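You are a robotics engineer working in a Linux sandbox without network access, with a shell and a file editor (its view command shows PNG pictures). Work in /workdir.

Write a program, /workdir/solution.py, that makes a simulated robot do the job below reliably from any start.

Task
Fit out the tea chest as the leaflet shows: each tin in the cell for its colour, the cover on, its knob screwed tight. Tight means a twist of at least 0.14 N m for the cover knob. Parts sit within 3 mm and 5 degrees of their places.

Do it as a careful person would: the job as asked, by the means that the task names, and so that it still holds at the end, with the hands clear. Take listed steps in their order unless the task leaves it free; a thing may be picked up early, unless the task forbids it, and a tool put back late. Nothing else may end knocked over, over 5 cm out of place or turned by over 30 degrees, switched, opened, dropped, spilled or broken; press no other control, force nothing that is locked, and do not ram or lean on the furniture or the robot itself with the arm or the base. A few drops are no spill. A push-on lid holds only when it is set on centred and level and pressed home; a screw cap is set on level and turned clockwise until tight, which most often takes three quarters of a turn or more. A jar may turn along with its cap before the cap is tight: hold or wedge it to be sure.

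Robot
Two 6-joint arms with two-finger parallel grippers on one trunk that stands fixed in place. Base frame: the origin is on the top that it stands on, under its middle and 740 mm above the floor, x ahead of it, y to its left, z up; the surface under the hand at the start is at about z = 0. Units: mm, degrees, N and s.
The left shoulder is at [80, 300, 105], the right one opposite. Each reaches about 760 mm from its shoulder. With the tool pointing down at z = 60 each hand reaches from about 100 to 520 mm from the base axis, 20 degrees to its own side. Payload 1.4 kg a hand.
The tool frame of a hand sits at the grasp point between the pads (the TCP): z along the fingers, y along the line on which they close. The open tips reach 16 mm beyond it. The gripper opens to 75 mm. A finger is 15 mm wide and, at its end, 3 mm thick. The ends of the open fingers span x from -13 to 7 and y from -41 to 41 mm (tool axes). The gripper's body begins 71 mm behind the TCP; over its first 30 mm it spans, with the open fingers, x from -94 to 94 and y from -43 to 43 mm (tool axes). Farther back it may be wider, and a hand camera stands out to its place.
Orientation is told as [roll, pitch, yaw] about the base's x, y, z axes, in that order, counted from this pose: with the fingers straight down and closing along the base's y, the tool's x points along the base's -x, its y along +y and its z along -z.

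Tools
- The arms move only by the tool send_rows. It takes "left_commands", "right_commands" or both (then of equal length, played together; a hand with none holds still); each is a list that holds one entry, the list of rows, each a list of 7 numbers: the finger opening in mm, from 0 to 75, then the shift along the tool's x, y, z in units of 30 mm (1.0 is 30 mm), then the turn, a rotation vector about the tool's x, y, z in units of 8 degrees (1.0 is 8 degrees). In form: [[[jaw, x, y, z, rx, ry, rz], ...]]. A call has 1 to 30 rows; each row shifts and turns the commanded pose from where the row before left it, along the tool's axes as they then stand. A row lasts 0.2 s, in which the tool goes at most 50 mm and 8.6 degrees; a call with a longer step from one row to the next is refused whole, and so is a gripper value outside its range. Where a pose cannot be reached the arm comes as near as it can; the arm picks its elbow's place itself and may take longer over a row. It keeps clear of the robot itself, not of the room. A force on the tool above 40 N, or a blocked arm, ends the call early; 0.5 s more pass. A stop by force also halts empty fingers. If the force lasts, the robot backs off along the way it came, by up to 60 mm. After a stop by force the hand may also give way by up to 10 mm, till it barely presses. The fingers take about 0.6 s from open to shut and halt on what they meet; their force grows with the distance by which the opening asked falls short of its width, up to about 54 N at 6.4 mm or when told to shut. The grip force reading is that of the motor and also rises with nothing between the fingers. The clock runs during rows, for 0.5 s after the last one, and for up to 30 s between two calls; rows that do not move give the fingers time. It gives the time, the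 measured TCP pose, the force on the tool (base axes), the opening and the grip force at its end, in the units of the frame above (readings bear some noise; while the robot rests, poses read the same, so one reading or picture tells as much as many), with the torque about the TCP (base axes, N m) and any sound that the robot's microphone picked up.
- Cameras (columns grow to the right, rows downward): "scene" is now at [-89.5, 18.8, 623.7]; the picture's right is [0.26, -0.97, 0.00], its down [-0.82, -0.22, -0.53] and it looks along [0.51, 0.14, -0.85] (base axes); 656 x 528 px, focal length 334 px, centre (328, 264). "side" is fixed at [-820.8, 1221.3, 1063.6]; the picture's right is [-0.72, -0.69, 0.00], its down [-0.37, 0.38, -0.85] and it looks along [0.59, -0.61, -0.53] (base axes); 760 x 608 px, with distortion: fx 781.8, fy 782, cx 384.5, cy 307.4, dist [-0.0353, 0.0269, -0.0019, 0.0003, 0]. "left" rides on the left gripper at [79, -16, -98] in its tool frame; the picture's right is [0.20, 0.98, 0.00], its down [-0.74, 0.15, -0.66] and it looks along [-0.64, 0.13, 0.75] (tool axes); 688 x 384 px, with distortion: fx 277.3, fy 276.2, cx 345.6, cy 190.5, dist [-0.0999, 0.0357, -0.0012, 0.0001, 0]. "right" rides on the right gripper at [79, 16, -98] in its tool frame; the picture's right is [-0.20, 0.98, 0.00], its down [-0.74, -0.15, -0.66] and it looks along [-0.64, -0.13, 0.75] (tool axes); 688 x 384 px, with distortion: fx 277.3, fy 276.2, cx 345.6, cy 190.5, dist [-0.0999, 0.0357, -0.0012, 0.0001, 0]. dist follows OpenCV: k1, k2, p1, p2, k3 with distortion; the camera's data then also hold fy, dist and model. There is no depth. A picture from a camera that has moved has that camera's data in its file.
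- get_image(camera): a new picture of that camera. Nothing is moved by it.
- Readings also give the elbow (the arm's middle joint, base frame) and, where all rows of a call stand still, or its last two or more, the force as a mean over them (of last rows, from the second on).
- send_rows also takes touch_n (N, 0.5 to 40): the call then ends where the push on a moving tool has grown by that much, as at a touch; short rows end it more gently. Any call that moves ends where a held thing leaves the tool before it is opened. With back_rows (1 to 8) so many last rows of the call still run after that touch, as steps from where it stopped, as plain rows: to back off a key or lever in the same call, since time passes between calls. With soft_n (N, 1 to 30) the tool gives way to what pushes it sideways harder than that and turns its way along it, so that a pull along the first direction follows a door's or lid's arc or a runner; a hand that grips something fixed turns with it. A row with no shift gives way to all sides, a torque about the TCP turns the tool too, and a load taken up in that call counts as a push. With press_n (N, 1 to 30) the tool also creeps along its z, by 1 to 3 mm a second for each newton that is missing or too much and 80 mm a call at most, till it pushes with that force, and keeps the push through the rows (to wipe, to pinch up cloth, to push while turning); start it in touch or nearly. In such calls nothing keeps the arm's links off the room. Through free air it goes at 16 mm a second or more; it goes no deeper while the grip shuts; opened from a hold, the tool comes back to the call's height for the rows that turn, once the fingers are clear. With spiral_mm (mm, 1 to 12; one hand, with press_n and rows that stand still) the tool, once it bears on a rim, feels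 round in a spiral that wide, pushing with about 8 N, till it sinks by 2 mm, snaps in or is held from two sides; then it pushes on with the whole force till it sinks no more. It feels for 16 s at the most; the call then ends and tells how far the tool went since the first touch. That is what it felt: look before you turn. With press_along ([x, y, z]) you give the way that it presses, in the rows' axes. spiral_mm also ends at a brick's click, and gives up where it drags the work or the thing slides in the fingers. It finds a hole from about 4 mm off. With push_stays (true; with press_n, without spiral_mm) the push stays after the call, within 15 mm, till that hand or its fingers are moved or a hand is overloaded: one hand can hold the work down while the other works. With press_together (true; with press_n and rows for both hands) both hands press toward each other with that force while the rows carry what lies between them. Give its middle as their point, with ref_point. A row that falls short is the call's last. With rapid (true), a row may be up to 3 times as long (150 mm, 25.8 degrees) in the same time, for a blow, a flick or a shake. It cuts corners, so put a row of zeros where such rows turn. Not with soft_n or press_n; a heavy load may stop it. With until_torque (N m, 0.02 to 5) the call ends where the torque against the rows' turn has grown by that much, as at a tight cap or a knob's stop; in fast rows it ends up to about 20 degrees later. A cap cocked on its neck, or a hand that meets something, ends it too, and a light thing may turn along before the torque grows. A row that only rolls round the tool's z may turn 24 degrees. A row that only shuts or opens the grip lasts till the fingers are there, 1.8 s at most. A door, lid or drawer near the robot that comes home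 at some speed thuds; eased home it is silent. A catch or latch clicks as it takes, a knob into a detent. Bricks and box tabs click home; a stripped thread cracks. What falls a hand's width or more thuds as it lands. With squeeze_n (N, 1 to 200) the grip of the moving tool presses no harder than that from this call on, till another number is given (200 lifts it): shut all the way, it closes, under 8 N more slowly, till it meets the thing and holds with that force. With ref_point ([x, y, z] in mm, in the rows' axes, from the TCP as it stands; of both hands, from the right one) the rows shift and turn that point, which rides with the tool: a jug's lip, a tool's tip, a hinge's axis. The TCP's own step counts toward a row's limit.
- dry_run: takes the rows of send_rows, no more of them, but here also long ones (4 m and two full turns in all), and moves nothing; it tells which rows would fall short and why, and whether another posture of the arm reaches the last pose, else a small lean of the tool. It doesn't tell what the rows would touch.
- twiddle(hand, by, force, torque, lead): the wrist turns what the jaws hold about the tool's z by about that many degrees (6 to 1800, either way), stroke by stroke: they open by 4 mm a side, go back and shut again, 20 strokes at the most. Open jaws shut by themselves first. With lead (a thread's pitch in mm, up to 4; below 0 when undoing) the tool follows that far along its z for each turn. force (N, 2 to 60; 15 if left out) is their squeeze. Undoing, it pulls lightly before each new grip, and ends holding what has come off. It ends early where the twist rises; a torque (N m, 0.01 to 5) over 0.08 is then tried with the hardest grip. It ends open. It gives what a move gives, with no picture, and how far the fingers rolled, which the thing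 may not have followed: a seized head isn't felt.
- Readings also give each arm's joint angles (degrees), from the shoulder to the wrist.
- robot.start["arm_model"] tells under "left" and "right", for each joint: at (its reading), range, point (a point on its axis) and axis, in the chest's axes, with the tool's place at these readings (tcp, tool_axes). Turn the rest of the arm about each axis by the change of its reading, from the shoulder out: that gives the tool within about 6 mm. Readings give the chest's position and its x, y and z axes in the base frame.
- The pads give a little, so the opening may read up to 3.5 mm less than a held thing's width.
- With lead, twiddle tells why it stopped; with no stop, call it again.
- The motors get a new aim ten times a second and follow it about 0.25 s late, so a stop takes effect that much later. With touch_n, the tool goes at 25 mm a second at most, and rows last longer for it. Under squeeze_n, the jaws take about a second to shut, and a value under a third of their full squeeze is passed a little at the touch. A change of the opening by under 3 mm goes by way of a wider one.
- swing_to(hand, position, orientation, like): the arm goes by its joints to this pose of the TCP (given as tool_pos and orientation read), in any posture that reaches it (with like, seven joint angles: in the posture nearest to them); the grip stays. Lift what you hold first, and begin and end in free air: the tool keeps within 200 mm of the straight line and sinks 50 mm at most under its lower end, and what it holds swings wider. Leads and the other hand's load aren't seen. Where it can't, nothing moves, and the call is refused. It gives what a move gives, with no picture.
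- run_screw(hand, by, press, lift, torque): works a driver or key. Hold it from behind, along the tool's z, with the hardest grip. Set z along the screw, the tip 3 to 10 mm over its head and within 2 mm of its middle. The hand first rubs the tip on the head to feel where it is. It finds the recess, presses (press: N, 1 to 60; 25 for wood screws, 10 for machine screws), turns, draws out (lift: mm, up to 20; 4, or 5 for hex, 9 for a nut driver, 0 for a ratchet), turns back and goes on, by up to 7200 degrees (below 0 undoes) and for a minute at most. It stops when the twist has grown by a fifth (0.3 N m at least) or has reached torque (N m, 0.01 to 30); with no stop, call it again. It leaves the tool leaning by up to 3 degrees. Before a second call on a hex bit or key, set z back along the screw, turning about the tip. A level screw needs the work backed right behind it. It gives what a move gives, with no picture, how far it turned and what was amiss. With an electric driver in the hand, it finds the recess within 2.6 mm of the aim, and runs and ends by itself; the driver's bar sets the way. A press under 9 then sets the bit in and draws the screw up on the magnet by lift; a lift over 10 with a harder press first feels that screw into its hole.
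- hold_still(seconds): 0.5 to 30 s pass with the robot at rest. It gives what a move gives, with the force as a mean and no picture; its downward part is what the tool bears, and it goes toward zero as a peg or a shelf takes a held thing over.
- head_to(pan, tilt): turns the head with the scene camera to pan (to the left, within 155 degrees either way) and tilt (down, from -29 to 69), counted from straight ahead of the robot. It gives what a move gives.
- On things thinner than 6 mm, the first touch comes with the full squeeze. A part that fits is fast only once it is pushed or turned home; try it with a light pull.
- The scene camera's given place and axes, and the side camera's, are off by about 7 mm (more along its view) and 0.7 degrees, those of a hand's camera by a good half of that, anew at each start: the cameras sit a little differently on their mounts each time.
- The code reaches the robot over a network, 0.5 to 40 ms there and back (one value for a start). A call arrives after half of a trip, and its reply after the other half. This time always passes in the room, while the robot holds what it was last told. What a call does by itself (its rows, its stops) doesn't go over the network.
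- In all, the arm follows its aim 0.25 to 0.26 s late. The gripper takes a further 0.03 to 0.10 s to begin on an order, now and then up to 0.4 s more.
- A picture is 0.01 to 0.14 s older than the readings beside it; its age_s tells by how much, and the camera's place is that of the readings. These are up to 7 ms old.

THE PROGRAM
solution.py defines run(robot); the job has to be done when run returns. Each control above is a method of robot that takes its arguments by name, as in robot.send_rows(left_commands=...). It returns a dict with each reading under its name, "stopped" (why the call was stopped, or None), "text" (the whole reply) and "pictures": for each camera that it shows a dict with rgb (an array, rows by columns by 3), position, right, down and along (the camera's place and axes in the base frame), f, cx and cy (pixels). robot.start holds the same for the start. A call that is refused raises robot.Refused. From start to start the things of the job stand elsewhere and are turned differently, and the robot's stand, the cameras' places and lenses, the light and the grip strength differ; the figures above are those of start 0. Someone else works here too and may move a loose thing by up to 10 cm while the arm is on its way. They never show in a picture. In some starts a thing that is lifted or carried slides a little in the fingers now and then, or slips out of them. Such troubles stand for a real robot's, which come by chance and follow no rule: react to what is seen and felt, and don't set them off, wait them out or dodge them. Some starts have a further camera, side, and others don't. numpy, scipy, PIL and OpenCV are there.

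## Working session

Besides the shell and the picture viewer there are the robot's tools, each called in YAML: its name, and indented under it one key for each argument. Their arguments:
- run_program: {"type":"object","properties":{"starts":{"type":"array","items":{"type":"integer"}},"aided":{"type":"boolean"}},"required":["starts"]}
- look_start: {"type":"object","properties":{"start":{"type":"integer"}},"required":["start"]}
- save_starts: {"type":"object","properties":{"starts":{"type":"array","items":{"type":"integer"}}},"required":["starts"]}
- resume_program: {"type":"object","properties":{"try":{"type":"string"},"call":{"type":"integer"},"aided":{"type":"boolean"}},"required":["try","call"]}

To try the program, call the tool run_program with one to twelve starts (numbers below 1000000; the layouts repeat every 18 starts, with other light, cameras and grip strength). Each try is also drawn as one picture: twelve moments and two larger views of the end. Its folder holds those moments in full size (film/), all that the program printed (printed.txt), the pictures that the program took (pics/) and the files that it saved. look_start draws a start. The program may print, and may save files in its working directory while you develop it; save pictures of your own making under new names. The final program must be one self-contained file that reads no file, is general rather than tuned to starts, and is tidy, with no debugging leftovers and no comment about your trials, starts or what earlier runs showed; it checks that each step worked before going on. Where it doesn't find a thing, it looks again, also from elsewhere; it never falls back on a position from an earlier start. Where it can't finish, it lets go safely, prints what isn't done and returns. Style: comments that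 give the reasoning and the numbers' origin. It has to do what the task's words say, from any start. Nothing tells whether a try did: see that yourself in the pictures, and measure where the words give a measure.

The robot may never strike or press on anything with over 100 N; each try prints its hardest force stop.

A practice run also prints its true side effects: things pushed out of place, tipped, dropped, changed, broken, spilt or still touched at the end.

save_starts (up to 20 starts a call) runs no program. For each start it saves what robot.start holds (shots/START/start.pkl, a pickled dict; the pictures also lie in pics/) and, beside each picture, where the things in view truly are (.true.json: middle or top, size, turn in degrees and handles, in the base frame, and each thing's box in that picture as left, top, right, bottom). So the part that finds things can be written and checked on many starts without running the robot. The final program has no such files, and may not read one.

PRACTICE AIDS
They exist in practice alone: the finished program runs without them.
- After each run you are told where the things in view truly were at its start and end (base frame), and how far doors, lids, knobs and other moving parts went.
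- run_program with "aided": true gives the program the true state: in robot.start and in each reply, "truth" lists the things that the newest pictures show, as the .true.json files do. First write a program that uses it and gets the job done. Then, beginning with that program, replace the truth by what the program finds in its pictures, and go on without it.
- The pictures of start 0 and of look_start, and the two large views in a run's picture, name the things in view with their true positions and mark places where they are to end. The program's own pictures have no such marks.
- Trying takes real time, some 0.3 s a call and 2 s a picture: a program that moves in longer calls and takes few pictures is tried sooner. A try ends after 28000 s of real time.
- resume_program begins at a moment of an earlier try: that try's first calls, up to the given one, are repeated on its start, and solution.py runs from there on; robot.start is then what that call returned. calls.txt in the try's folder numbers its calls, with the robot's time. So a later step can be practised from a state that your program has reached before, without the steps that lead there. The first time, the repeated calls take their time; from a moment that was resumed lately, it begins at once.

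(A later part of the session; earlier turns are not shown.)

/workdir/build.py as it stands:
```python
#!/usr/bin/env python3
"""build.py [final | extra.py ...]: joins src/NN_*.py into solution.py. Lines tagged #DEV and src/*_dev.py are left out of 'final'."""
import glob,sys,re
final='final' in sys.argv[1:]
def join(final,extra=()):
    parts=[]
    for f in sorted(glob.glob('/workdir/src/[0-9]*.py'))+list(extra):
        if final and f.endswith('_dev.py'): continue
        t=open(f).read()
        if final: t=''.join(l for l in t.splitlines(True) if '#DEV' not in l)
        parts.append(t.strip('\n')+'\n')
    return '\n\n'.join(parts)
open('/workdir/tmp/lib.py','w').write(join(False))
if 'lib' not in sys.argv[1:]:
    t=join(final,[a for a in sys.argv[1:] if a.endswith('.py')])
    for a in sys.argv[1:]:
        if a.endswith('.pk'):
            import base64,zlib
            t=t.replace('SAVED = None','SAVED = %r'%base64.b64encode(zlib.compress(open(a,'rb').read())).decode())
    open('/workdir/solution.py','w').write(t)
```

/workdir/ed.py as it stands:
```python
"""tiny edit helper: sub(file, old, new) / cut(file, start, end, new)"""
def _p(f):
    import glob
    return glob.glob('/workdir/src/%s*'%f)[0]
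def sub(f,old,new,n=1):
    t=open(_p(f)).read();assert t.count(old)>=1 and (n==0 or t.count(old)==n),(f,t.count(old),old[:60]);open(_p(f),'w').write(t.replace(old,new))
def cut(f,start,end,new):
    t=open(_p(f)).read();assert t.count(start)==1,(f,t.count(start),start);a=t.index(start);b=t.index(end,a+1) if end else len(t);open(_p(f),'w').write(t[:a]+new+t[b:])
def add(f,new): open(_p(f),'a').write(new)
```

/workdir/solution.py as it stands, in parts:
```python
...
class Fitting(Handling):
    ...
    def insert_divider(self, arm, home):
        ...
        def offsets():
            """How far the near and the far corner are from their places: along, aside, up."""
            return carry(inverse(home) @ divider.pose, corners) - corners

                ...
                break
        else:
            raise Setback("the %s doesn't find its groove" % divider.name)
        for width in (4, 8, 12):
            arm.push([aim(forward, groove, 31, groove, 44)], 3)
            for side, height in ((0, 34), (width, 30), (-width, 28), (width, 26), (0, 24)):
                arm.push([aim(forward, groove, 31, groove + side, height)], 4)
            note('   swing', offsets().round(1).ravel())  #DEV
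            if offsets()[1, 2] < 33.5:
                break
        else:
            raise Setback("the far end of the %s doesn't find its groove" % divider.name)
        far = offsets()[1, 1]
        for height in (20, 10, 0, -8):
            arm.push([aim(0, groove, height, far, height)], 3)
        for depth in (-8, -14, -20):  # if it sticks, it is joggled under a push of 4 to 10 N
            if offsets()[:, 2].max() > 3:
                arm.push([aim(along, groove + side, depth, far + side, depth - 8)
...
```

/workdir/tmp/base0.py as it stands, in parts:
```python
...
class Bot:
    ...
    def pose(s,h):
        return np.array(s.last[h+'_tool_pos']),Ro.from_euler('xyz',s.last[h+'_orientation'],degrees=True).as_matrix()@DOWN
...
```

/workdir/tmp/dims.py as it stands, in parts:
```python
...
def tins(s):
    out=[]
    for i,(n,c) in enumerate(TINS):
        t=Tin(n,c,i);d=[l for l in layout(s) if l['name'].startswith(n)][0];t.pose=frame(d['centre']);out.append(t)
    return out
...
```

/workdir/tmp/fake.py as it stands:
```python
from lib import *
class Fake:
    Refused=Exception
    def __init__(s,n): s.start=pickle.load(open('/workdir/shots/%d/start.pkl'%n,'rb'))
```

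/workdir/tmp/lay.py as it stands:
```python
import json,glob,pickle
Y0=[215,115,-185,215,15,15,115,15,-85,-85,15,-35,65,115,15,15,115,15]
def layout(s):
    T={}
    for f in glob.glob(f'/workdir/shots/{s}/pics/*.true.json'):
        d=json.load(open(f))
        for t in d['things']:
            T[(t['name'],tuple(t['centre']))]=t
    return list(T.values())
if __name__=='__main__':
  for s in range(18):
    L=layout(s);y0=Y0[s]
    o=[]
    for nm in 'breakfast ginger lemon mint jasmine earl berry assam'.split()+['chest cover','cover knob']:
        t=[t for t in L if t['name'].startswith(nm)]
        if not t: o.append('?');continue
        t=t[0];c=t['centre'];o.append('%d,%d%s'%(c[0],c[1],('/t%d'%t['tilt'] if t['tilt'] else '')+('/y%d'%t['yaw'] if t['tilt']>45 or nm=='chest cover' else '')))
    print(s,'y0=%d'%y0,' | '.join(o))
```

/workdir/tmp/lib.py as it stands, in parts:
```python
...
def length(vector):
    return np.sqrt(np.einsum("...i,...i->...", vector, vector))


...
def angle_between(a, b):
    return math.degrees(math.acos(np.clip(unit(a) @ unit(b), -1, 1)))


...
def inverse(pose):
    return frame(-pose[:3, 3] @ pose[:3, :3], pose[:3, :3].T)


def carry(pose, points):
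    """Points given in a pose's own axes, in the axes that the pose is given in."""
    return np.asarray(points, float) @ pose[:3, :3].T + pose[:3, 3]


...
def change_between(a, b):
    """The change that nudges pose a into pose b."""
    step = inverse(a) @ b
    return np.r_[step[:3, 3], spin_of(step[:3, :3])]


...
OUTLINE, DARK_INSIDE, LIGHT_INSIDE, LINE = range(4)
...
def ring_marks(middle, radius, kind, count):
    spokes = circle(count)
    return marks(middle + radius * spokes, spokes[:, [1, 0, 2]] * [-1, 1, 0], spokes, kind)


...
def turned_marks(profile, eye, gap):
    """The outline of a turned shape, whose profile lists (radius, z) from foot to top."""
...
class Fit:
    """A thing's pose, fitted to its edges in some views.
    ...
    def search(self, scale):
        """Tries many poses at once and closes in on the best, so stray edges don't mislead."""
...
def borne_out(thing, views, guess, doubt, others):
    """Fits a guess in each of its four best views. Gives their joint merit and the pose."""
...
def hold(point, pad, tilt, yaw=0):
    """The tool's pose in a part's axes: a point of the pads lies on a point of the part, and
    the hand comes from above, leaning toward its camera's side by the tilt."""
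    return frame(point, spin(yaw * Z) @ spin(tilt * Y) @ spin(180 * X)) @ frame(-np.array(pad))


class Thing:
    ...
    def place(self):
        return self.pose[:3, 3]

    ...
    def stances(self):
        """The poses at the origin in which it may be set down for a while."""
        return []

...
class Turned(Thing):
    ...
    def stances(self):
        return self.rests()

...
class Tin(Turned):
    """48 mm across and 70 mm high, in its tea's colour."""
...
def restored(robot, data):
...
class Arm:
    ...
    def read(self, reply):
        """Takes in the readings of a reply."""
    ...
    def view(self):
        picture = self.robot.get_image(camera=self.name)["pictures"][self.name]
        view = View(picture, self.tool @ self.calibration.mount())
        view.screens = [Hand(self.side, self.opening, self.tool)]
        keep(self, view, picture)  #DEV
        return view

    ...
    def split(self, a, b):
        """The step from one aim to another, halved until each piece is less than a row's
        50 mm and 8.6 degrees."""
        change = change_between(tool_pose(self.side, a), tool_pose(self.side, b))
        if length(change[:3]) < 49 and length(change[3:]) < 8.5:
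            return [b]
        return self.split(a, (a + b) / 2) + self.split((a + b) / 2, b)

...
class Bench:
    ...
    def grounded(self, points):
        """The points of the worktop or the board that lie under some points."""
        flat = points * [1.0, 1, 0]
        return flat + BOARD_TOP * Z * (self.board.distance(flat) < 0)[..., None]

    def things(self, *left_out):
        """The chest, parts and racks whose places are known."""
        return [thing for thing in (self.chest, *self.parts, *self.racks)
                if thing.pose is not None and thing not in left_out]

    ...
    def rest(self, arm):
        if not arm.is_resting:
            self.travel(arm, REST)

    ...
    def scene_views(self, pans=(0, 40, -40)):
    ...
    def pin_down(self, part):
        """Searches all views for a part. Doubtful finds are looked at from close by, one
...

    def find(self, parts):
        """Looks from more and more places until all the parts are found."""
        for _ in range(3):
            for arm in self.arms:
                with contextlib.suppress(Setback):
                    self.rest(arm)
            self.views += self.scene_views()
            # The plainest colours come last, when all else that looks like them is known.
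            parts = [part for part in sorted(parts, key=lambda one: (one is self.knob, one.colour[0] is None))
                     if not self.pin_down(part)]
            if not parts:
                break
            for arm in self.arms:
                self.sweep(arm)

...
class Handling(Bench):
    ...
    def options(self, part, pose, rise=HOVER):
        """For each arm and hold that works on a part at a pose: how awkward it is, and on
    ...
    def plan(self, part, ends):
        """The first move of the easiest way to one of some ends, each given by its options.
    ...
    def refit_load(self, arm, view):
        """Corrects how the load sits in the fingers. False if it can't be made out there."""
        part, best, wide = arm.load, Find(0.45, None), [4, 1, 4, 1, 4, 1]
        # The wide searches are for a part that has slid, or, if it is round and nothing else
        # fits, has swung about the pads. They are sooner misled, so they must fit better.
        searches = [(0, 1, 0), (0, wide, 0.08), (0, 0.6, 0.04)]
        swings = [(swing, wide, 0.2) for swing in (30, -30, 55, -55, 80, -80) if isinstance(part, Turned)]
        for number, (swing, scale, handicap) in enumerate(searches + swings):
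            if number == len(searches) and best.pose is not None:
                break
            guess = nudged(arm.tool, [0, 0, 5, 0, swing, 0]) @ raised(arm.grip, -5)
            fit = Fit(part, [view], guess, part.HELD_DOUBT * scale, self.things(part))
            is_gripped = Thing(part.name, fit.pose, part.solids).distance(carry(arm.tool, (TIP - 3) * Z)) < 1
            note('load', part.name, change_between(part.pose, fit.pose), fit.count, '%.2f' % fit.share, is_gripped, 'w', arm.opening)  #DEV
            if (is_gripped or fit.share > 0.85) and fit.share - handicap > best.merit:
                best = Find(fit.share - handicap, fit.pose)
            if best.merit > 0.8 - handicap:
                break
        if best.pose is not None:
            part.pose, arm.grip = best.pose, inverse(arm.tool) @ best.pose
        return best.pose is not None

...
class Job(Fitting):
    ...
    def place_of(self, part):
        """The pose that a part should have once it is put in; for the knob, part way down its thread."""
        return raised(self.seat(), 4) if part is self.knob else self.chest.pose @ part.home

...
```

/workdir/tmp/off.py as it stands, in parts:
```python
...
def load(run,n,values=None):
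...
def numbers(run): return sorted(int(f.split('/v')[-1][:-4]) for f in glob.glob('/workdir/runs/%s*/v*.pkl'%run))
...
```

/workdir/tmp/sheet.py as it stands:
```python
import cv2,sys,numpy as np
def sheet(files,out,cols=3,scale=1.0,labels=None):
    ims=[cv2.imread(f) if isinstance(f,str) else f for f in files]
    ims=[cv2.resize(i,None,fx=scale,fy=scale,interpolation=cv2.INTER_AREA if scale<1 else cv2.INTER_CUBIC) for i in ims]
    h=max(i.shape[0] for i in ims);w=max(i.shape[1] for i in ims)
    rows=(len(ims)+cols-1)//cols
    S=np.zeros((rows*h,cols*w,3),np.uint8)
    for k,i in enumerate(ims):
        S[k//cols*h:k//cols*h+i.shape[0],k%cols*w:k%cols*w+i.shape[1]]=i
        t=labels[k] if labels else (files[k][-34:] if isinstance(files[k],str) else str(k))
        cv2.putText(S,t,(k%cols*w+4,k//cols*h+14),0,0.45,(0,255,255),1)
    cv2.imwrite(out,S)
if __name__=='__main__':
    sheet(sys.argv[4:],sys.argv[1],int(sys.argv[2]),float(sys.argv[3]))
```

```bash
cd /workdir && cat > tmp/st.py <<'E'
import glob,re,collections,numpy as np
T=collections.defaultdict(list)
for f in sorted(glob.glob('/workdir/runs/0[34][0-9]*/log.txt')):
    t=None
    for l in open(f):
        m=re.search(r'plan (.*?) tin \d+ ([\d.]+) (\w+) home tilt (\d+) \[(.*?)\] \[(.*?)\] \[(.*?)\]',l)
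        if m: t=(int(m[4]),[float(x) for x in m[5].split()],m[1],f.split('/')[-2])
        m=re.search(r'\]\s+tin \[(.*?)\]',l)
        if m and t:
            v=[float(x) for x in m[1].split()]
            T[(t[0],tuple(t[1]))].append((v[2]>32.5,t[2][:4]+t[3][2:3]+'/'+str(int(t[3].split('start')[1])%18)));t=None
for k in sorted(T): print(k,len(T[k]),[b for a,b in T[k] if a], sorted(set(b[:4]+b[5:] for a,b in T[k])) if k[0]>=25 else '')
E
python3 tmp/st.py; cd tmp; python3 -c "
from lib import *
for t in range(-55,60,5): print(t, hold((33-abs(t)/6)*Z,-2*X,t)[:3,3].round(), hold((36.5-t/6)*Z,-6*X,t)[:3,3].round(), round(angle_between(carry(hold((33-abs(t)/6)*Z,-2*X,t),np.array([79,16,-98.])),Z)), carry(hold((33-abs(t)/6)*Z,-2*X,t),np.array([79,16,-98.])).round())"
```

```text
(0, (2.0, 0.0, 33.0)) 24 [] 
(0, (6.0, 0.0, 36.0)) 2 [] 
(5, (2.0, 0.0, 32.0)) 46 [] 
(5, (6.0, 0.0, 35.0)) 8 [] 
(10, (2.0, 0.0, 31.0)) 54 [] 
(10, (2.0, 0.0, 32.0)) 23 [] 
(10, (6.0, 0.0, 34.0)) 12 [] 
(15, (2.0, 0.0, 30.0)) 25 [] 
(15, (2.0, 0.0, 31.0)) 10 [] 
(15, (6.0, 0.0, 32.0)) 23 [] 
(20, (2.0, 0.0, 29.0)) 14 [] 
(20, (2.0, 0.0, 30.0)) 8 [] 
(20, (6.0, 0.0, 31.0)) 5 [] 
(25, (2.0, 0.0, 28.0)) 12 [] ['brea/4', 'jasm/0', 'jasm/14', 'jasm/2', 'lemo/1', 'lemo/13']
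(25, (2.0, 0.0, 30.0)) 7 [] ['brea/4', 'brea/5', 'brea/7']
(30, (2.0, 0.0, 27.0)) 3 [] ['brea/14', 'lemo/0']
(30, (5.0, 0.0, 28.0)) 9 [] ['earl/1', 'earl/16', 'earl/3', 'earl/6']
(33, (-0.0, -0.0, 28.0)) 1 ['mint1/8'] ['mint/8']
(33, (-0.0, -0.0, 29.0)) 1 ['mint1/8'] ['mint/8']
(34, (0.0, 0.0, 30.0)) 1 ['mint2/8'] ['mint/8']
(34, (1.0, 0.0, 30.0)) 1 [] ['mint/8']
(34, (2.0, 0.0, 30.0)) 1 ['mint6/8'] ['mint/8']
(35, (0.0, 0.0, 30.0)) 1 ['mint2/8'] ['mint/8']
(35, (2.0, 0.0, 26.0)) 2 [] ['ging/6', 'lemo/14']
(35, (2.0, 0.0, 28.0)) 1 [] ['brea/13']
(35, (5.0, 0.0, 27.0)) 4 [] ['assa/1', 'assa/15']
(35, (6.0, -0.0, 27.0)) 1 [] ['berr/3']
(40, (2.0, 0.0, 25.0)) 4 [] ['brea/3', 'jasm/16', 'lemo/14']
(40, (5.0, 0.0, 26.0)) 4 [] ['assa/1', 'berr/13', 'berr/3', 'jasm/6']
(43, (27.0, -1.0, 25.0)) 1 [] ['earl/2']
(45, (1.0, 0.0, 24.0)) 7 [] ['brea/1', 'brea/16', 'brea/3', 'brea/6']
(45, (1.0, 0.0, 27.0)) 20 ['mint6/8', 'mint2/8'] ['ging/15', 'jasm/1', 'jasm/11', 'jasm/15', 'jasm/5', 'lemo/2', 'mint/15', 'mint/8']
(47, (6.0, -1.0, 27.0)) 1 [] ['brea/16']
(50, (1.0, 0.0, 23.0)) 3 [] ['earl/2', 'lemo/2']
(50, (8.0, 0.0, 38.0)) 1 [] ['earl/2']
(55, (1.0, 0.0, 22.0)) 8 ['lemo6/2'] ['ging/8', 'jasm/1', 'lemo/2', 'lemo/8', 'mint/8']
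(55, (9.0, 0.0, 37.0)) 1 [] ['earl/7']
(60, (10.0, 0.0, 36.0)) 3 [] ['earl/8', 'jasm/8']
-55 [ 1.  0. 25.] [ 3.  0. 51.] 14 [-34. -16. 146.]
-50 [ 1.  0. 26.] [ 4.  0. 49.] 11 [-23. -16. 150.]
-45 [ 1.  0. 27.] [ 4.  0. 48.] 7 [-12. -16. 152.]
-40 [ 2.  0. 28.] [ 5.  0. 47.] 6 [ -1. -16. 153.]
-35 [ 2.  0. 28.] [ 5.  0. 46.] 7 [ 10. -16. 154.]
-30 [ 2.  0. 29.] [ 5.  0. 44.] 10 [ 21. -16. 153.]
-25 [ 2.  0. 30.] [ 5.  0. 43.] 13 [ 32. -16. 152.]
-20 [ 2.  0. 30.] [ 6.  0. 42.] 17 [ 43. -16. 149.]
-15 [ 2.  0. 31.] [ 6.  0. 41.] 21 [ 53. -16. 146.]
-10 [ 2.  0. 32.] [ 6.  0. 39.] 25 [ 63. -16. 142.]
-5 [ 2.  0. 32.] [ 6.  0. 38.] 28 [ 72. -16. 137.]
0 [ 2.  0. 33.] [ 6.  0. 36.] 32 [ 81. -16. 131.]
5 [ 2.  0. 32.] [ 6.  0. 35.] 36 [ 89. -16. 123.]
10 [ 2.  0. 31.] [ 6.  0. 34.] 41 [ 97. -16. 114.]
15 [ 2.  0. 30.] [ 6.  0. 32.] 45 [104. -16. 104.]
20 [ 2.  0. 29.] [ 6.  0. 31.] 50 [110. -16.  94.]
25 [ 2.  0. 28.] [ 5.  0. 30.] 54 [115. -16.  83.]
30 [ 2.  0. 27.] [ 5.  0. 28.] 59 [119. -16.  72.]
35 [ 2.  0. 26.] [ 5.  0. 27.] 64 [123. -16.  61.]
40 [ 2.  0. 25.] [ 5.  0. 26.] 69 [125. -16.  49.]
45 [ 1.  0. 24.] [ 4.  0. 25.] 74 [127. -16.  38.]
50 [ 1.  0. 23.] [ 4.  0. 24.] 79 [127. -16.  26.]
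55 [ 1.  0. 22.] [ 3.  0. 22.] 84 [127. -16.  14.]
```

```bash
cd /workdir && ./pv 036_start62 651 041_start152 488 042_start152 447 042_start177 477; ./rg 041_start152 470 525 170; cat src/45_dev* | head -70
```

```text
[472 655] plan mint tin 45 14.8 right home tilt 45 [1. 0. 27.] [-88. 14. 117. 59. 46. -104.] [-3. 13. 120. 48. 45. 90.]
[477 666] refit mint tin [-0.3 -1.4 -0.3 0.7 -0.5 0. ] 115 merit 0.89 share 0.89 exposed 1.00 lines 17 [0.9 0.89 0.86 0.88]
[477 666] neighbours True
[478 667] settled 0 [-0.2 -0.39 0.29] [0.15 0.17 0. ]
[479 669] at hold [-1.6 0.5 -0.6 -0.1 -0.3 0.1] 66.25
[481 670] settled 1 [0.48 -0.3 -0.81] [-0.2 0.16 0.07]
[482 672] gripped 46.5 [0.6 0.1 0.1 -0. -0. -0.1]
[483 673] CHECKPOINT held mint tin real 712 cpu 151 mem 385
[488 682] load mint tin [-0.68 -0.09 0. 0.11 0.99 -0. ] 44 0.66 True w 46.5
[488 682] load mint tin [-0.08 -0.34 -0.27 -0.39 -0.04 0.01] 59 0.66 True w 46.5
[488 682] load mint tin [-0.68 -0.22 0.05 -0.09 0.96 0. ] 47 0.69 True w 46.5
[488 682] load mint tin [9.09 3.12 1.08 5.67 -16.67 0.92] 91 0.86 True w 46.5
[488 682] SETBACK the mint tin doesn't sit in the fingers as it did [([365.0, -170.0, 104.0], -12.0, 1)]
[489 684] CHECKPOINT recover real 724 cpu 152 mem 385
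[491 684] load mint tin [-2.79 0.55 -1.52 1.19 4.65 -0.03] 51 0.77 True w 46.5
[491 684] load mint tin [-1.14 0.62 -0.71 1.15 1.94 -0.05] 51 0.84 True w 46.5
[491 684] plan mint tin 1 10.0 right home tilt 33 [-0. -0. 29.] [-3. 7. 104. 70. 45. 90.] [2. 24. 98. 68. 57. 60.]
[496 690] load mint tin [0. 0.33 0.49 0.49 0.18 0. ] 50 0.76 True w 46.5
[496 690] load mint tin [-7.83 -1.42 2.79 -2.73 14.2 0.03] 48 0.74 True w 46.5
[496 690] chest [-1.3 -0.41 0.28 0.01 0.37 0.22] 192 0.87 [0.06 0.08 0.17 0.09 0.08 0.05]
[498 692] settled 1 [0.37 -0.25 -0.49] [-0.02 -0.11 -0.02]
[499 693] tin [-2.14 5.12 33.86]
[500 696] tin [-2.69 5.7 33.78]
[501 698] tin [-4.38 2.99 34.91]
[502 700] tin [3.9 3.63 36.22]
[503 703] tin [-9.64 5.33 30.45]
[512 712] settled 7 [7.35 -4.1 -4.64] [-1.22 -1.79 0.14]
[513 713] SETBACK the right arm doesn't come to its aim [([363.0, -168.0, 63.0], 17.0, 12)]
[514 714] CHECKPOINT recover real 773 cpu 154 mem 385
[516 715] load mint tin [0.74 0.71 0.58 1.22 -1.29 0. ] 55 0.81 True w 46.5
[516 715] plan mint tin 1 11.2 right home tilt 33 [-0. -0. 28.] [2. 21. 91. 81. 55. 60.] [2. 23. 99. 68. 58. 59.]
[521 720] load mint tin [-0.22 -0.42 -0. -0.7 0.23 0.01] 47 0.76 True w 46.5
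[521 720] load mint tin [-9.1 -1.65 2.18 -3.02 16.34 -0.05] 56 0.80 True w 46.5
[521 720] chest [0.73 -0.34 -0.46 0.02 0.34 0.09] 181 0.85 [0.06 0.09 0.19 0.11 0.08 0.05]
[524 723] settled 2 [0.34 -0.77 0.7 ] [-0.4 0.02 -0.12]
[525 724] tin [1.85 2.51 36.01]
import pickle, time, os, resource
cv2.setNumThreads(1)
np.set_printoptions(precision=2, suppress=True, linewidth=200)
DEV = dict(n=0, sketch=False, dir='.', clock=0, calls=0)


def watchdog(seconds):
    import threading, _thread
    for wait, act in ((seconds, _thread.interrupt_main), (seconds + 60, lambda: os._exit(1))):
        timer = threading.Timer(wait, act)
        timer.daemon = True
        timer.start()


def note(*a):
    with open(DEV['dir'] + '/log.txt', 'a') as f:
        print('[%d %.0f]' % (DEV['calls'], DEV['clock']), *a, file=f)


def drawn(fit, view, s=2):
    im = cv2.resize((np.clip(view.rgb[..., ::-1] * 1.2, 0, 1) ** .8 * 255).astype(np.uint8), None, fx=s, fy=s, interpolation=cv2.INTER_CUBIC)
    t = Trace(view, fit.thing, fit.pose, fit.others, 4)
    if len(t.kinds):
        o, sc, _ = t.peaks(1.2)
        for p, a, b in zip(t.pixels, o, sc):
            cv2.circle(im, tuple(int(v) for v in ((p + .5) * s - .5) * 16), 16, (0, 255, 0) if abs(a) < 1.2 and b > .4 else (0, 0, 255), -1, cv2.LINE_AA, 4)
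    cv2.putText(im, '%s n%d %.2f' % (fit.thing.name, fit.count, fit.share), (5, im.shape[0] - 8), 0, .8, (0, 255, 255), 2)
    return im


def sketch(fit):
    if DEV['sketch']:
        DEV['n'] += 1
        cv2.imwrite('%s/f%03d_%03d_%s.jpg' % (DEV['dir'], DEV['calls'], DEV['n'], fit.thing.name.replace(' ', '')), drawn(fit, fit.views[-1]), [cv2.IMWRITE_JPEG_QUALITY, 85])


PLAIN = ('stopped', 'text', 'clock', 'truth', 'pictures', 'chest position', 'chest axes', 'head pan, tilt', 'taken')


class Watched:
    def __init__(self, robot):
        self.robot, self.start, self.Refused = robot, robot.start, robot.Refused
        DEV['truth'] = robot.start.get('truth')
        DEV['t0'] = time.time()

    def __getattr__(self, name):
        def call(**kw):
            DEV['calls'] += 1
            try:
                reply = getattr(self.robot, name)(**kw)
            except self.Refused as e:
                note('REFUSED', name, e)
                raise
            DEV['truth'] = reply.get('truth') or DEV['truth']
            watch_truth(reply)
            DEV['clock'] = reply.get('clock', DEV['clock'])
            odd = {k: v for k, v in reply.items() if k not in PLAIN and not k.startswith(('left_', 'right_')) and 'allow a turn' not in k and k != 'stops so far'}
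            if odd or reply['stopped']:
                note('REPLY', name, reply['stopped'], odd)
            return reply
        return call


def heard(arm):
    with open('moves.txt', 'a') as f:
        print(DEV['calls'], arm.name[0], 'at', arm.tool[:3, 3].round(1), 'q', arm.joints.round(0), 'lag', arm.aim - arm.joints, 'F', arm.force.round(1), 'M', arm.moment, 'w', arm.opening, file=f)


def keep(arm, view, picture):
    pickle.dump(dict(picture={k: v for k, v in picture.items() if k != 'rgb'}, pose=view.pose, truth=DEV['truth'], arms=[(a.side, a.joints, a.opening, a.calibration.values) for a in DEV['job'].arms], **(dict(tool=arm.tool, side=arm.side, opening=arm.opening, joints=arm.joints, lean=arm.lean, values=arm.calibration.values) if arm else {})), open('v%03d.pkl' % DEV['calls'], 'wb'))
```

View /workdir/tmp/a.png

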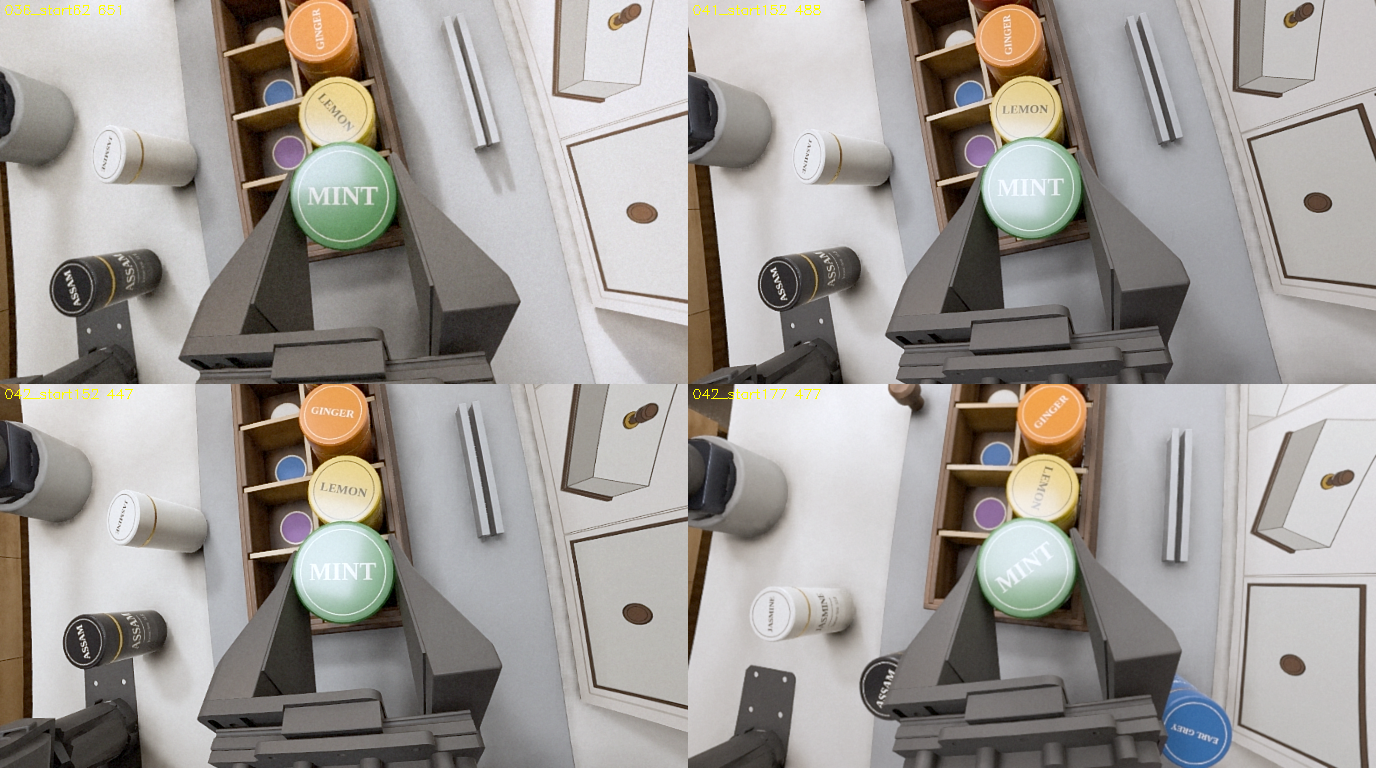

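```bash
cd /workdir && cat > tmp/x.py <<'E'
from ed import *
sub('60','''    def find(self, parts):
        """Looks from more and more places until all the parts are found."""
        for _ in range(3):
            for arm in self.arms:
                with contextlib.suppress(Setback):
                    self.rest(arm)
            self.views += self.scene_views()
''','''    def follow_strays(self):
        """A loose thing that has been moved unnoticed bars its old place to the search for others.
        So each one that the views don't bear out is searched for; failing that, it keeps its place."""
        for thing in self.things(*self.done, *[arm.load for arm in self.arms]):
            if thing.stances():
                known = thing.pose
                merit, thing.pose = borne_out(thing, self.views, known, thing.DOUBT, self.things(thing))
                if merit < thing.ENOUGH and not self.pin_down(thing):
                    thing.pose = known

    def find(self, parts):
        """Looks from more and more places until all the parts are found."""
        for vain_rounds in range(3):
            for arm in self.arms:
                with contextlib.suppress(Setback):
                    self.rest(arm)
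            self.views += self.scene_views()
            if vain_rounds:
                self.follow_strays()
''')
E
PYTHONPATH=. python3 tmp/x.py && ./build.py lib && cd tmp && cat > t1.py <<'E'
from off import *
import time
job=restored(Fake(1),open('/workdir/runs/042_start163/ck_388_recover.pk','rb').read())
open('log.txt','w').close()
N=[n for n in numbers('042_start163') if 388<n<=470];print(N)
job.views=[load('042_start163',n) for n in N]
job.close_views=lambda *a,**k:[]
red=job.tins[0];red.last_seen,red.pose=job.grounded(red.place),None
t=time.time()
old={p:p.pose for p in job.parts}
job.follow_strays();print(time.time()-t)
for p in job.parts:
    if p.pose is not None and p not in job.done: print(p.name,old[p][:3,3],p.place,p.pose[:3,2])
print(job.pin_down(red),red.pose)
print(open('log.txt').read())
job.ceiling=False
m=job.plan(red,[job.options(red,job.place_of(red),red.ABOVE)]);print(m.cost);print(open('log.txt').read().split('\n')[-2])
E
OMP_NUM_THREADS=1 python3 t1.py
```

```text
[392, 396, 400, 404, 408, 415, 418, 421, 423, 427, 431, 435, 439, 441, 445, 449, 453, 457, 464, 467, 470]
4.042811393737793
ginger tin [176.87 254.71  36.22] [178.23 255.09  37.59] [-0.25 -0.01  0.97]
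lemon tin [ 353.37 -138.49   42.38] [ 353.53 -137.08   40.56] [-0.01 -0.01  1.  ]
mint tin [ 171.26 -135.25   35.79] [ 172.   -133.81   37.73] [-0.23  0.    0.97]
jasmine tin [ 140.54 -314.1    24.  ] [ 140.69 -316.22   21.6 ] [-0.99 -0.11 -0.03]
earl grey tin [ 350.84 -378.77   34.51] [ 326.37 -397.27   33.74] [-0.01 -0.    1.  ]
berry tin [ 273.96 -242.06   42.71] [ 274.17 -242.07   41.7 ] [ 0.01 -0.01  1.  ]
assam tin [ 606.71 -174.84   34.3 ] [ 608.27 -174.17   31.45] [0.01 0.01 1.  ]
cover [437.95 402.31   8.56] [437.83 402.75   8.53] [-0.01  0.    1.  ]
knob [209.56  51.46  24.13] [209.47  52.08  24.54] [-0.01 -0.04  1.  ]
True [[  -0.     -0.79   -0.62  371.6 ]
 [   0.01   -0.62    0.79 -377.7 ]
 [  -1.     -0.      0.01   22.75]
 [   0.      0.      0.      1.  ]]
[388 0]   borne ginger tin [177. 255.  36.] 13 [16 14 12 15] [0.7  0.67 0.57 0.53] [0.71 0.85 0.86 0.81] [1 1 1 1] -> 0.72
[388 0]   borne lemon tin [ 353. -138.   42.] 1 [ 0 17  2  4] [0.88 0.84 0.8  0.66] [0.69 1.   0.93 0.65] [1 1 1 1] -> 0.75
[388 0]   borne mint tin [ 171. -135.   36.] 12 [17  2 10  9] [0.93 0.77 0.61 0.57] [0.88 0.87 0.85 0.83] [1 1 1 1] -> 0.78
[388 0]   borne jasmine tin [ 141. -314.   24.] 95 [ 3  9 10 17] [0.62 0.41 0.4  0.28] [0.72 0.88 0.69 0.82] [1 1 1 1] -> 0.65
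[388 0]   borne earl grey tin [ 351. -379.   35.] 0 [ 4  3  1 13] [0.96 0.94 0.87 0.74] [0.36 0.35 0.22 0.34] [0.71 0.79 0.32 0.59] -> 0.22
[388 0]   borne earl grey tin [ 328. -398.   35.] 0 [ 3  4  1 13] [0.99 0.99 0.84 0.72] [0.95 0.96 0.83 0.96] [1 1 1 1] -> 0.85
[388 0] spot earl grey tin ('0.85', array([ 326., -397.,   34.]), array([-0.01, -0.  ,  1.  ]))
[388 0]   borne berry tin [ 274. -242.   43.] 0 [ 2 17 10  3] [0.88 0.63 0.49 0.36] [0.94 0.78 0.91 0.78] [0.89 1.   1.   1.  ] -> 0.77
[388 0]   borne assam tin [ 607. -175.   34.] 0 [ 2  1  0 13] [0.66 0.63 0.59 0.48] [0.92 0.9  0.91 0.83] [1 1 1 1] -> 0.79
[388 0]   borne cover [438. 402.   9.] 1 [ 9  8 16 14] [0.69 0.69 0.51 0.47] [0.93 0.96 0.89 0.86] [1 1 1 1] -> 0.81
[388 0]   borne knob [210.  51.  24.] 2 [16 15 10  9] [1.06 0.9  0.88 0.78] [0.92 0.82 0.97 0.97] [1 1 1 1] -> 0.85
[388 0]   borne breakfast tin [ 368. -362.   35.] 0 [ 4  1  3 13] [0.93 0.9  0.81 0.74] [0.2  0.53 0.23 0.19] [1.   1.   0.77 0.95] -> 0.27
[388 0]   borne breakfast tin [ 368. -378.   24.] 90 [ 1  4 13  3] [0.85 0.6  0.49 0.39] [0.9  0.91 0.79 0.91] [1 1 1 1] -> 0.78
[388 0]   borne breakfast tin [ 376. -378.   24.] 90 [ 1  4  3 13] [0.85 0.7  0.58 0.48] [0.75 0.8  0.78 0.77] [1 1 1 1] -> 0.70
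[388 0] spot breakfast tin ('0.78', array([ 372., -378.,   23.]), array([-0.62,  0.79,  0.01]))

29.205095544304527
[388 0] plan breakfast tin 3 29.2 right (array([ 433., -246.,   32.]), array([-0.1 , -0.99,  0.  ])) tilt 90 [ -5.   0. -27.] [-19.  27.  92.  58.  93.  31.] [ 19.  31.  84.  62.  92. -66.]
```

```bash
cd /workdir/tmp && cat > t2.py <<'E'
from off import *
import re
cases=[]
for f in sorted(glob.glob('/workdir/runs/0[34][0-9]*/log.txt')):
    t=None
    for l in open(f):
        m=re.search(r'plan (.*?) tin \d\d ([\d.]+) (\w+) home tilt 45 \[ ?1. +0. +27.\]',l)
        if m: t=m[1]
        m=re.match(r'\[(\d+) \d+\] load',l)
        if m and t: cases.append((f.split('/')[-2],int(m[1]),t));t=None
old=Tin.marks
def new(limit):
    def marks(self,eye):
        ring = ring_marks(35 * Z, self.RING, LINE, 30 * (angle_between(eye - 35 * Z, Z) < 70))
        band = ring_marks(20.8 * Z, 23.9, LINE, 44*(angle_between(eye,Z)>limit))
        return np.vstack([turned_marks(self.profile, eye, 3.5), band, ring])
    return marks
for run,n,name in cases:
    try: v=load(run,n)
    except Exception as e: continue
    tin=Tin(name);guess=v.d['tool']@inverse(hold((33-7.5)*Z,-2*X,-45))
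    out=[]
    for lim in (0,20):
        Tin.marks=new(lim)
        for scale in (1,[4,1,4,1,4,1],0.6):
            fit=Fit(tin,[v],guess,tin.HELD_DOUBT*scale);c=change_between(guess,fit.pose)
            out.append('%.2f %5.1f %4.1f'%(fit.share,c[4],length((carry(fit.pose,-35*Z)-carry(guess,-35*Z))[:2])))
        out.append('|')
    Tin.marks=old
    for scale in ([1,1,1,.2,.2,1],[4,1,4,.2,.2,1]):
        fit=Fit(tin,[v],guess,tin.HELD_DOUBT*scale);c=change_between(guess,fit.pose)
        out.append('%.2f %5.1f %4.1f'%(fit.share,c[4],length((carry(fit.pose,-35*Z)-carry(guess,-35*Z))[:2])))
    print(run,n,name[:4],*out,sep='  ')
E
OMP_NUM_THREADS=1 python3 t2.py
```

```text
030_start41  409  jasm  0.86  -2.4  3.8  0.87  -3.5  5.1  0.86  -1.1  2.3  |  0.94  -2.0  3.4  0.94  -3.5  5.1  0.92  -0.8  2.0  |  0.79  -0.1  1.1  0.79  -0.1  1.1
030_start44  369  mint  0.69   0.6  1.1  0.65   1.3  2.1  0.68   1.1  2.0  |  0.68   0.4  0.9  0.78  -0.3  1.8  0.79  -0.2  0.4  |  0.77   0.0  0.6  0.74   0.1  0.7
030_start56  396  lemo  0.70   0.4  3.2  0.58  -1.4  2.1  0.59  -0.2  0.2  |  0.62  -1.2  1.0  0.72  -8.7 10.4  0.64  -0.7  0.5  |  0.60  -0.1  0.6  0.60  -0.1  0.6
033_start44  486  mint  0.63   0.6  2.0  0.74   0.5  1.1  0.70   0.6  0.1  |  0.72   0.5  0.5  0.71   1.1  0.9  0.71   0.6  0.3  |  0.67   0.3  0.5  0.69   0.0  0.8
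035_start51  365  ging  0.60  -0.5  1.5  0.69  -4.4  5.0  0.57  -0.5  0.6  |  0.56  -1.3  1.0  0.63  -2.0  1.7  0.68  -0.9  0.4  |  0.67   0.0  0.8  0.66   0.0  0.8
035_start51  438  mint  0.69   0.5  0.4  0.67   2.0  2.2  0.71   0.6  0.8  |  0.69   0.4  0.4  0.70   1.5  1.8  0.72   0.4  0.4  |  0.66   0.2  0.3  0.69   0.2  0.3
035_start51  494  jasm  0.76   1.4  2.6  0.76   0.7  1.6  0.74   0.6  1.4  |  0.83  -0.2  1.3  0.84   0.0  1.0  0.77   0.1  0.7  |  0.71   0.2  0.5  0.71   0.2  0.5
035_start55  486  jasm  0.89  -0.1  1.9  0.83  -0.3  1.0  0.85  -0.4  0.6  |  0.85  -0.2  1.6  0.80   0.2  1.7  0.85  -0.3  1.0  |  0.80  -0.1  0.8  0.93  -0.2  0.4
035_start59  467  jasm  0.73   2.4  3.1  0.83   1.7  2.1  0.74  -0.8  1.7  |  0.79  -0.4  1.9  0.79  -0.6  1.9  0.79  -0.3  1.2  |  0.70  -0.1  0.5  0.70  -0.1  0.5
036_start62  651  mint  0.78   0.5  2.3  0.84 -10.2 11.5  0.74   0.7  2.2  |  0.72  -1.6  1.3  0.80 -11.3 12.9  0.70  -1.0  0.5  |  0.74  -0.0  0.8  0.72   0.0  0.8
038_start101  486  jasm  0.93  -0.5  1.6  0.90  -0.7  1.7  0.90  -0.5  1.1  |  0.92  -0.7  1.6  0.92  -1.1  1.9  0.92  -0.5  1.1  |  0.89  -0.1  0.6  0.89  -0.1  0.6
038_start91  627  jasm  0.92  -1.4  1.3  0.92  -2.6  2.1  0.89  -0.9  0.5  |  0.93  -0.9  1.1  0.92  -2.4  1.9  0.90  -0.8  0.7  |  0.85  -0.1  1.0  0.84  -0.1  1.0
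038_start95  443  jasm  0.81  -0.7  2.4  0.82  -3.2  3.7  0.79  -0.3  1.4  |  0.80  -0.7  2.3  0.82  -1.9  3.0  0.77  -0.4  1.4  |  0.78   0.1  0.2  0.78   0.1  0.2
038_start98  454  mint  0.72   0.7  1.3  0.77  -5.8  7.3  0.65   0.6  0.9  |  0.70   0.5  1.1  0.72  -7.8  9.6  0.68  -0.1  0.1  |  0.67   0.2  0.4  0.67   0.2  0.4
041_start149  472  jasm  0.78  -0.4  1.4  0.84  -0.6  1.3  0.82  -1.0  1.0  |  0.89  -1.5  1.3  0.94  -2.0  2.0  0.84  -0.3  0.7  |  0.82  -0.1  0.4  0.81  -0.1  0.5
041_start152  488  mint  0.69   1.6  1.3  0.75  -0.3  1.3  0.70   1.4  1.2  |  0.64   0.3  0.3  0.73  -0.2  1.0  0.66   0.3  0.3  |  0.64   0.1  0.5  0.64   0.1  0.5
042_start149  458  jasm  0.89  -1.2  1.7  0.91  -1.1  2.0  0.79  -0.5  1.2  |  0.91  -1.3  1.7  0.95  -1.4  1.8  0.90  -1.0  1.4  |  0.86  -0.4  0.9  0.88  -0.4  0.9
042_start152  447  mint  0.79  -2.7  5.2  0.75 -10.4 12.8  0.69   1.1  1.1  |  0.68  -0.4  1.3  0.75  -9.3 11.7  0.67   0.3  0.2  |  0.63   0.3  0.4  0.61   0.2  0.3
042_start173  484  jasm  0.81  -0.9  2.3  0.95  -4.0  5.4  0.81  -0.5  1.4  |  0.81  -1.0  2.4  0.80  -2.5  3.5  0.81  -0.5  1.4  |  0.80  -0.2  0.4  0.82  -0.2  0.4
042_start177  385  ging  0.60  -0.1  1.8  0.63  -0.7  1.1  0.49  -0.0  0.9  |  0.59   0.3  1.0  0.66  -1.6  2.4  0.59   0.1  0.7  |  0.67  -0.4  0.4  0.58   0.0  0.6
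042_start177  477  mint  0.65  -1.6  1.6  0.75  -5.7  6.7  0.66   0.8  1.5  |  0.74  -0.4  0.2  0.73 -11.5 13.5  0.62   0.3  1.8  |  0.67  -0.0  0.4  0.68   0.6  1.3
```

```bash
cd /workdir && cat > tmp/x.py <<'E'
from ed import *
sub('70','''            fit = Fit(part, [view], guess, part.HELD_DOUBT * scale, self.things(part))
            is_gripped''','''            doubt = part.HELD_DOUBT * scale
            if part in self.tins and angle_between(view.eye - guess[:3, 3], guess[:3, 2]) < 12:
                doubt[3:] = 0.5  # the lid then hides the rest, and the picture tells nothing of its slant
            fit = Fit(part, [view], guess, doubt, self.things(part))
            is_gripped''')
E
PYTHONPATH=. python3 tmp/x.py; ./rg 042_start163 182 253 170; echo; n=$(grep -m1 SETBACK runs/041_start146/log.txt | sed 's/^\[\([0-9]*\).*/\1/'); ./rg 041_start146 $((n-32)) $((n+30)) 170
```

```text
[187 316] refit long divider [-0.2 -1.6 0.2 1.1 0.1 0.2] 98 merit 0.97 share 0.97 exposed 0.79 lines 0 [0.97]
[187 316] neighbours True cov 0.00 0.00
[190 319] neighbours False cov 0.32 0.44
[191 320] settled 0 [0.33 -0.48 0.33] [-0. -0.22 -0.08]
[192 322] at hold [1.2 -0.8 2.2 0.2 0.1 -0.2] 28.0
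[197 326] settled 4 [0.02 0.32 -1.78] [0.2 0.13 -0.07]
[198 327] gripped 3.1 [-0.3 0. 0. -0.1 0.1 0.1]
[199 328] CHECKPOINT held long divider real 466 cpu 120 mem 379
[204 333] load long divider [0. -0. -0.85 -0.09 0.99 0.06] 44 0.98 True w 2.8
[204 333] chest [0.12 -1.25 -0.04 -0.12 0.09 -0.07] 159 0.96 [0.06 0.09 0.09 0.07 0.13 0.04]
[205 334] settled 0 [0.39 -0.86 1.68] [-0.14 -0.11 -0.05]
[207 336] settled 1 [0.57 0.28 1.28] [0.04 -0.06 -0.02]
[211 341] rub [0.77 -1.44 0.1 ] [1.7 0.1 31.9 3.3 0.3 59. ]
[217 349] swing [2.9 -1.4 35.7 2.9 -2.1 33.1]
[224 362] down [4.8 -1.6 12.9 5. -5.4 3.8]
[224 362] SETBACK the long divider doesn't go all the way down [([340.0, 114.0, 57.0], -89.0, 11)]
[225 363] CHECKPOINT recover real 511 cpu 120 mem 379
[227 364] load long divider [-0.01 -0.5 2.74 -0.03 10.4 0.4 ] 43 0.96 True w 2.8
[227 364] plan long divider 1 6.6 left home tilt 6 [30. 0. 26.] [36. 9. 95. 69. 92. -53.] [40. 18. 98. 65. 96. -50.]
[232 368] load long divider [0. -0.13 0.82 0.01 1.28 -0.01] 44 0.98 True w 2.8
[232 368] chest [-0.04 0.7 -0.14 0.02 0.02 0. ] 165 0.98 [0.06 0.08 0.1 0.08 0.14 0.04]
[233 369] settled 0 [-0.08 -0.63 0.23] [-0.11 -0.04 -0.02]
[234 370] settled 0 [0.46 0.62 0.12] [-0.28 -0.02 0.07]
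[238 375] rub [0.38 -1.44 -0.05] [4.1 -0. 32.6 5.4 -0.5 56.2]
[244 383] swing [6.3 -0.3 30.5 6.4 -1. 23.7]
[248 388] down [4.9 -0.2 -2.4 4.9 -1.2 -5.9]
[253 392] chest [-0.56 0.6 -0.28 0.21 0.07 0.2 ] 164 1.00 [0.06 0.05 0.11 0.09 0.15 0.04]
[253 392] refit long divider [0. 0.6 -0.1 -0. -0. -0. ] 29 merit 0.41 share 0.94 exposed 0.17 lines 0 [0.94]
[253 392] CHECKPOINT long divider real 547 cpu 121 mem 379
[253 392] plan short divider 1 11 3.3 left home tilt 5 [35. 0. 20.] [-25. -5. 126. 53. 97. 66.] [27. 4. 114. 54. 94. 28.]

[166 245] refit long divider [-1.2 -0.3 -0. 0.1 -0. 0.1] 133 merit 0.83 share 0.83 exposed 0.90 lines 0 [0.83]
[166 245] neighbours True cov 0.00 0.00
[169 248] neighbours False cov 1.00 0.76
[170 249] settled 0 [1.18 -0.14 -0.08] [-0.23 -0.19 0.07]
[171 250] at hold [0.1 -0.2 -2.2 0.1 -0.1 0.1] 28.0
[172 251] settled 0 [0.2 -0.11 -0.69] [0.02 -0.03 0.09]
[173 252] gripped 3.0 [-0.1 0. 1.3 -0. 0. 0.1]
[174 254] CHECKPOINT held long divider real 278 cpu 72 mem 378
[179 263] load long divider [-0. 0.17 -0.83 0.22 1.13 0.11] 39 0.85 True w 3.0
[179 263] chest [-0.92 0.3 -1.09 0.11 0.21 0.16] 141 1.00 [0.06 0.09 0.14 0.08 0.17 0.05]
[180 264] settled 0 [0.26 0.34 -0.14] [-0.32 -0.05 0.16]
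[181 265] settled 0 [0.38 -0.07 1. ] [0.15 -0.27 -0.27]
[185 270] rub [2.8 1.99 3.92] [-0.4 3.9 29.6 1. 2.9 54.9]
[191 278] swing [1. 4.5 33.7 1. 4.8 32.7]
[198 290] down [2.5 4.8 17.2 2.8 7.8 6.2]
[198 290] SETBACK the long divider doesn't go all the way down [([343.0, -180.0, 57.0], 90.0, 11)]
[199 292] CHECKPOINT recover real 319 cpu 72 mem 378
[201 293] load long divider [-0.03 0.36 1.25 0.12 9.9 -0.29] 41 0.85 True w 3.0
[201 293] plan long divider 1 1.8 right home tilt 16 [28. -0. 26.] [27. 13. 95. 77. 98. -61.] [10. 7. 116. 56. 73. 102.]
[206 302] load long divider [-0. 0.14 0.31 0.07 1.38 0.05] 40 0.83 True w 3.0
[206 302] chest [-0.43 0.04 -1.05 0.21 0.16 -0.14] 139 1.00 [0.07 0.07 0.15 0.1 0.2 0.05]
[207 303] settled 0 [1.44 -0.11 1.66] [0.2 -0.36 -0.08]
[211 306] settled 3 [0.35 -0.65 0.44] [-0.22 -0.04 -0.15]
[215 312] rub [1.01 -0.6 4.79] [2.8 4.8 28.9 4. 5.2 52.3]
[218 316] rub [6.26 -0.63 7.21] [2.6 7.2 29.6 3.8 7.6 53.1]
[221 320] rub [10.35 -0.61 10.15] [2.8 10.2 29. 4. 11.1 53. ]
[221 320] SETBACK the long divider doesn't find its groove [([328.0, -186.0, 83.0], -90.0, 8)]
[222 321] CHECKPOINT recover real 345 cpu 73 mem 378
[224 322] load long divider [-0. 0.03 0.56 -0.05 0.62 -0.02] 40 0.82 True w 3.0
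[224 322] plan long divider 1 2.0 right home tilt 18 [27. -0. 26.] [15. 3. 101. 76. 78. 106.] [9. 7. 117. 55. 71. 101.]
```

```bash
cd /workdir && cat > tmp/st.py <<'E'
import glob,re,collections,numpy as np
R=[]
for f in sorted(glob.glob('/workdir/runs/0[34][0-9]*/log.txt')):
    sw=[];name=None
    for l in open(f):
        m=re.search(r'load (\w+) divider',l)
        if m: name=m[1];sw=[]
        m=re.search(r'swing \[(.*?)\]',l)
        if m: sw.append([float(x) for x in m[1].split()])
        m=re.search(r' down \[(.*?)\]',l)
        if m:
            d=[float(x) for x in m[1].split()];R.append((name,sw[-1][5],sw[-1][2],[s[5] for s in sw[:-1]],max(d[2],d[5]),f.split('/')[-2]))
for nm in ('long','short'):
    r=sorted(x for x in R if x[0]==nm)
    print(nm,len(r),np.percentile([x[1] for x in r],[0,25,50,75,90]))
    for x in r:
        if x[1]>27.5 or x[3] or x[4]>3: print('  ',x)
E
python3 tmp/st.py
```

```text
Traceback (most recent call last):
  File "/workdir/tmp/st.py", line 12, in <module>
    d=[float(x) for x in m[1].split()];R.append((name,sw[-1][5],sw[-1][2],[s[5] for s in sw[:-1]],max(d[2],d[5]),f.split('/')[-2]))
       ~~~~~^^^
ValueError: could not convert string to float: '([343.0,'
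```

```bash
cd /workdir && sed -i "s/r' down /r'  down /" tmp/st.py && python3 tmp/st.py
```

```text
long 32 [23.6  25.6  27.15 28.7  29.68]
   ('long', 27.6, 31.3, [], 0.3, '036_start62')
   ('long', 28.0, 29.5, [], -0.6, '036_start74')
   ('long', 28.0, 30.1, [], -0.9, '042_start177')
   ('long', 28.4, 31.4, [], -1.0, '038_start98')
   ('long', 28.5, 31.2, [], -0.5, '042_start152')
   ('long', 28.6, 31.3, [], 0.4, '042_start173')
   ('long', 28.7, 30.9, [], -0.3, '036_start53')
   ('long', 28.7, 31.9, [], -0.6, '041_start152')
   ('long', 29.1, 31.9, [], -1.6, '041_start158')
   ('long', 29.5, 31.9, [], -0.8, '035_start59')
   ('long', 29.5, 32.6, [], 0.2, '036_start58')
   ('long', 29.7, 30.9, [], -1.0, '042_start149')
   ('long', 32.2, 33.8, [], -1.1, '041_start149')
   ('long', 32.7, 33.7, [], 17.2, '041_start146')
   ('long', 33.1, 35.7, [], 12.9, '042_start163')
short 90 [24.1   25.825 26.55  27.2   28.01 ]
   ('short', 27.6, 32.4, [], -1.2, '035_start59')
   ('short', 27.6, 32.7, [], -1.1, '042_start152')
   ('short', 27.7, 32.0, [], -1.1, '035_start55')
   ('short', 27.7, 32.5, [], -1.8, '036_start74')
   ('short', 27.8, 32.4, [], -0.8, '036_start53')
   ('short', 27.8, 32.4, [], -0.2, '035_start61')
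   ('short', 27.8, 32.5, [], -1.1, '041_start149')
   ('short', 27.8, 32.7, [], -1.6, '038_start101')
   ('short', 27.9, 32.7, [], -1.5, '036_start62')
   ('short', 28.0, 31.9, [], 0.8, '041_start146')
   ('short', 28.0, 32.6, [], -0.5, '041_start149')
   ('short', 28.1, 32.7, [], 0.1, '038_start98')
   ('short', 28.1, 32.9, [], -1.5, '035_start59')
   ('short', 28.4, 32.6, [], 0.3, '042_start146')
   ('short', 28.4, 32.7, [], -0.5, '036_start74')
   ('short', 28.4, 32.8, [], -0.4, '041_start152')
   ('short', 28.4, 32.9, [], -1.5, '036_start62')
   ('short', 28.5, 33.3, [], -1.0, '042_start177')
   ('short', 29.0, 32.5, [], -0.8, '038_start98')
   ('short', 29.4, 33.6, [], -1.0, '036_start62')
```

```bash
cd /workdir && cat > tmp/x.py <<'E'
from ed import *
sub('80','''            if offsets()[1, 2] < 33.5:
''','''            if offsets()[1, 2] < 31:  # on the rim it reads up to 7 mm too low, as the grip and the arm give
''')
E
PYTHONPATH=. python3 tmp/x.py; cat tmp/e1.py; ./build.py tmp/e1.py runs/042_start163/ck_388_recover.pk; tail -30 solution.py | cut -c1-160
```

```text
def run(robot):
    def steps(job):
        try:
            for p in job.parts:
                if p not in job.done:
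                    job.fit(p)
        except Setback as e:
            note('NOT DONE', e)
        job.finish()
    drive(robot, steps)
                if self.holder:
                    self.put_back(self.holder)
                for arm in self.arms:
                    self.rest(arm)
                return


def run(robot):
    """Does the job, or as much of it as can be done, and says what is left."""
    job = Job(robot)
    try:
        job.survey()
        for part in job.parts:
            job.fit(part)
    except (Setback, robot.Refused) as trouble:
        left = [part.name for part in job.parts if part not in job.done]
        print("Gave up: %s. Not done: %s." % (trouble, ", ".join(left)))
    job.finish()


def run(robot):
    def steps(job):
        try:
            for p in job.parts:
                if p not in job.done:
                    job.fit(p)
        except Setback as e:
            note('NOT DONE', e)
        job.finish()
    drive(robot, steps)
```

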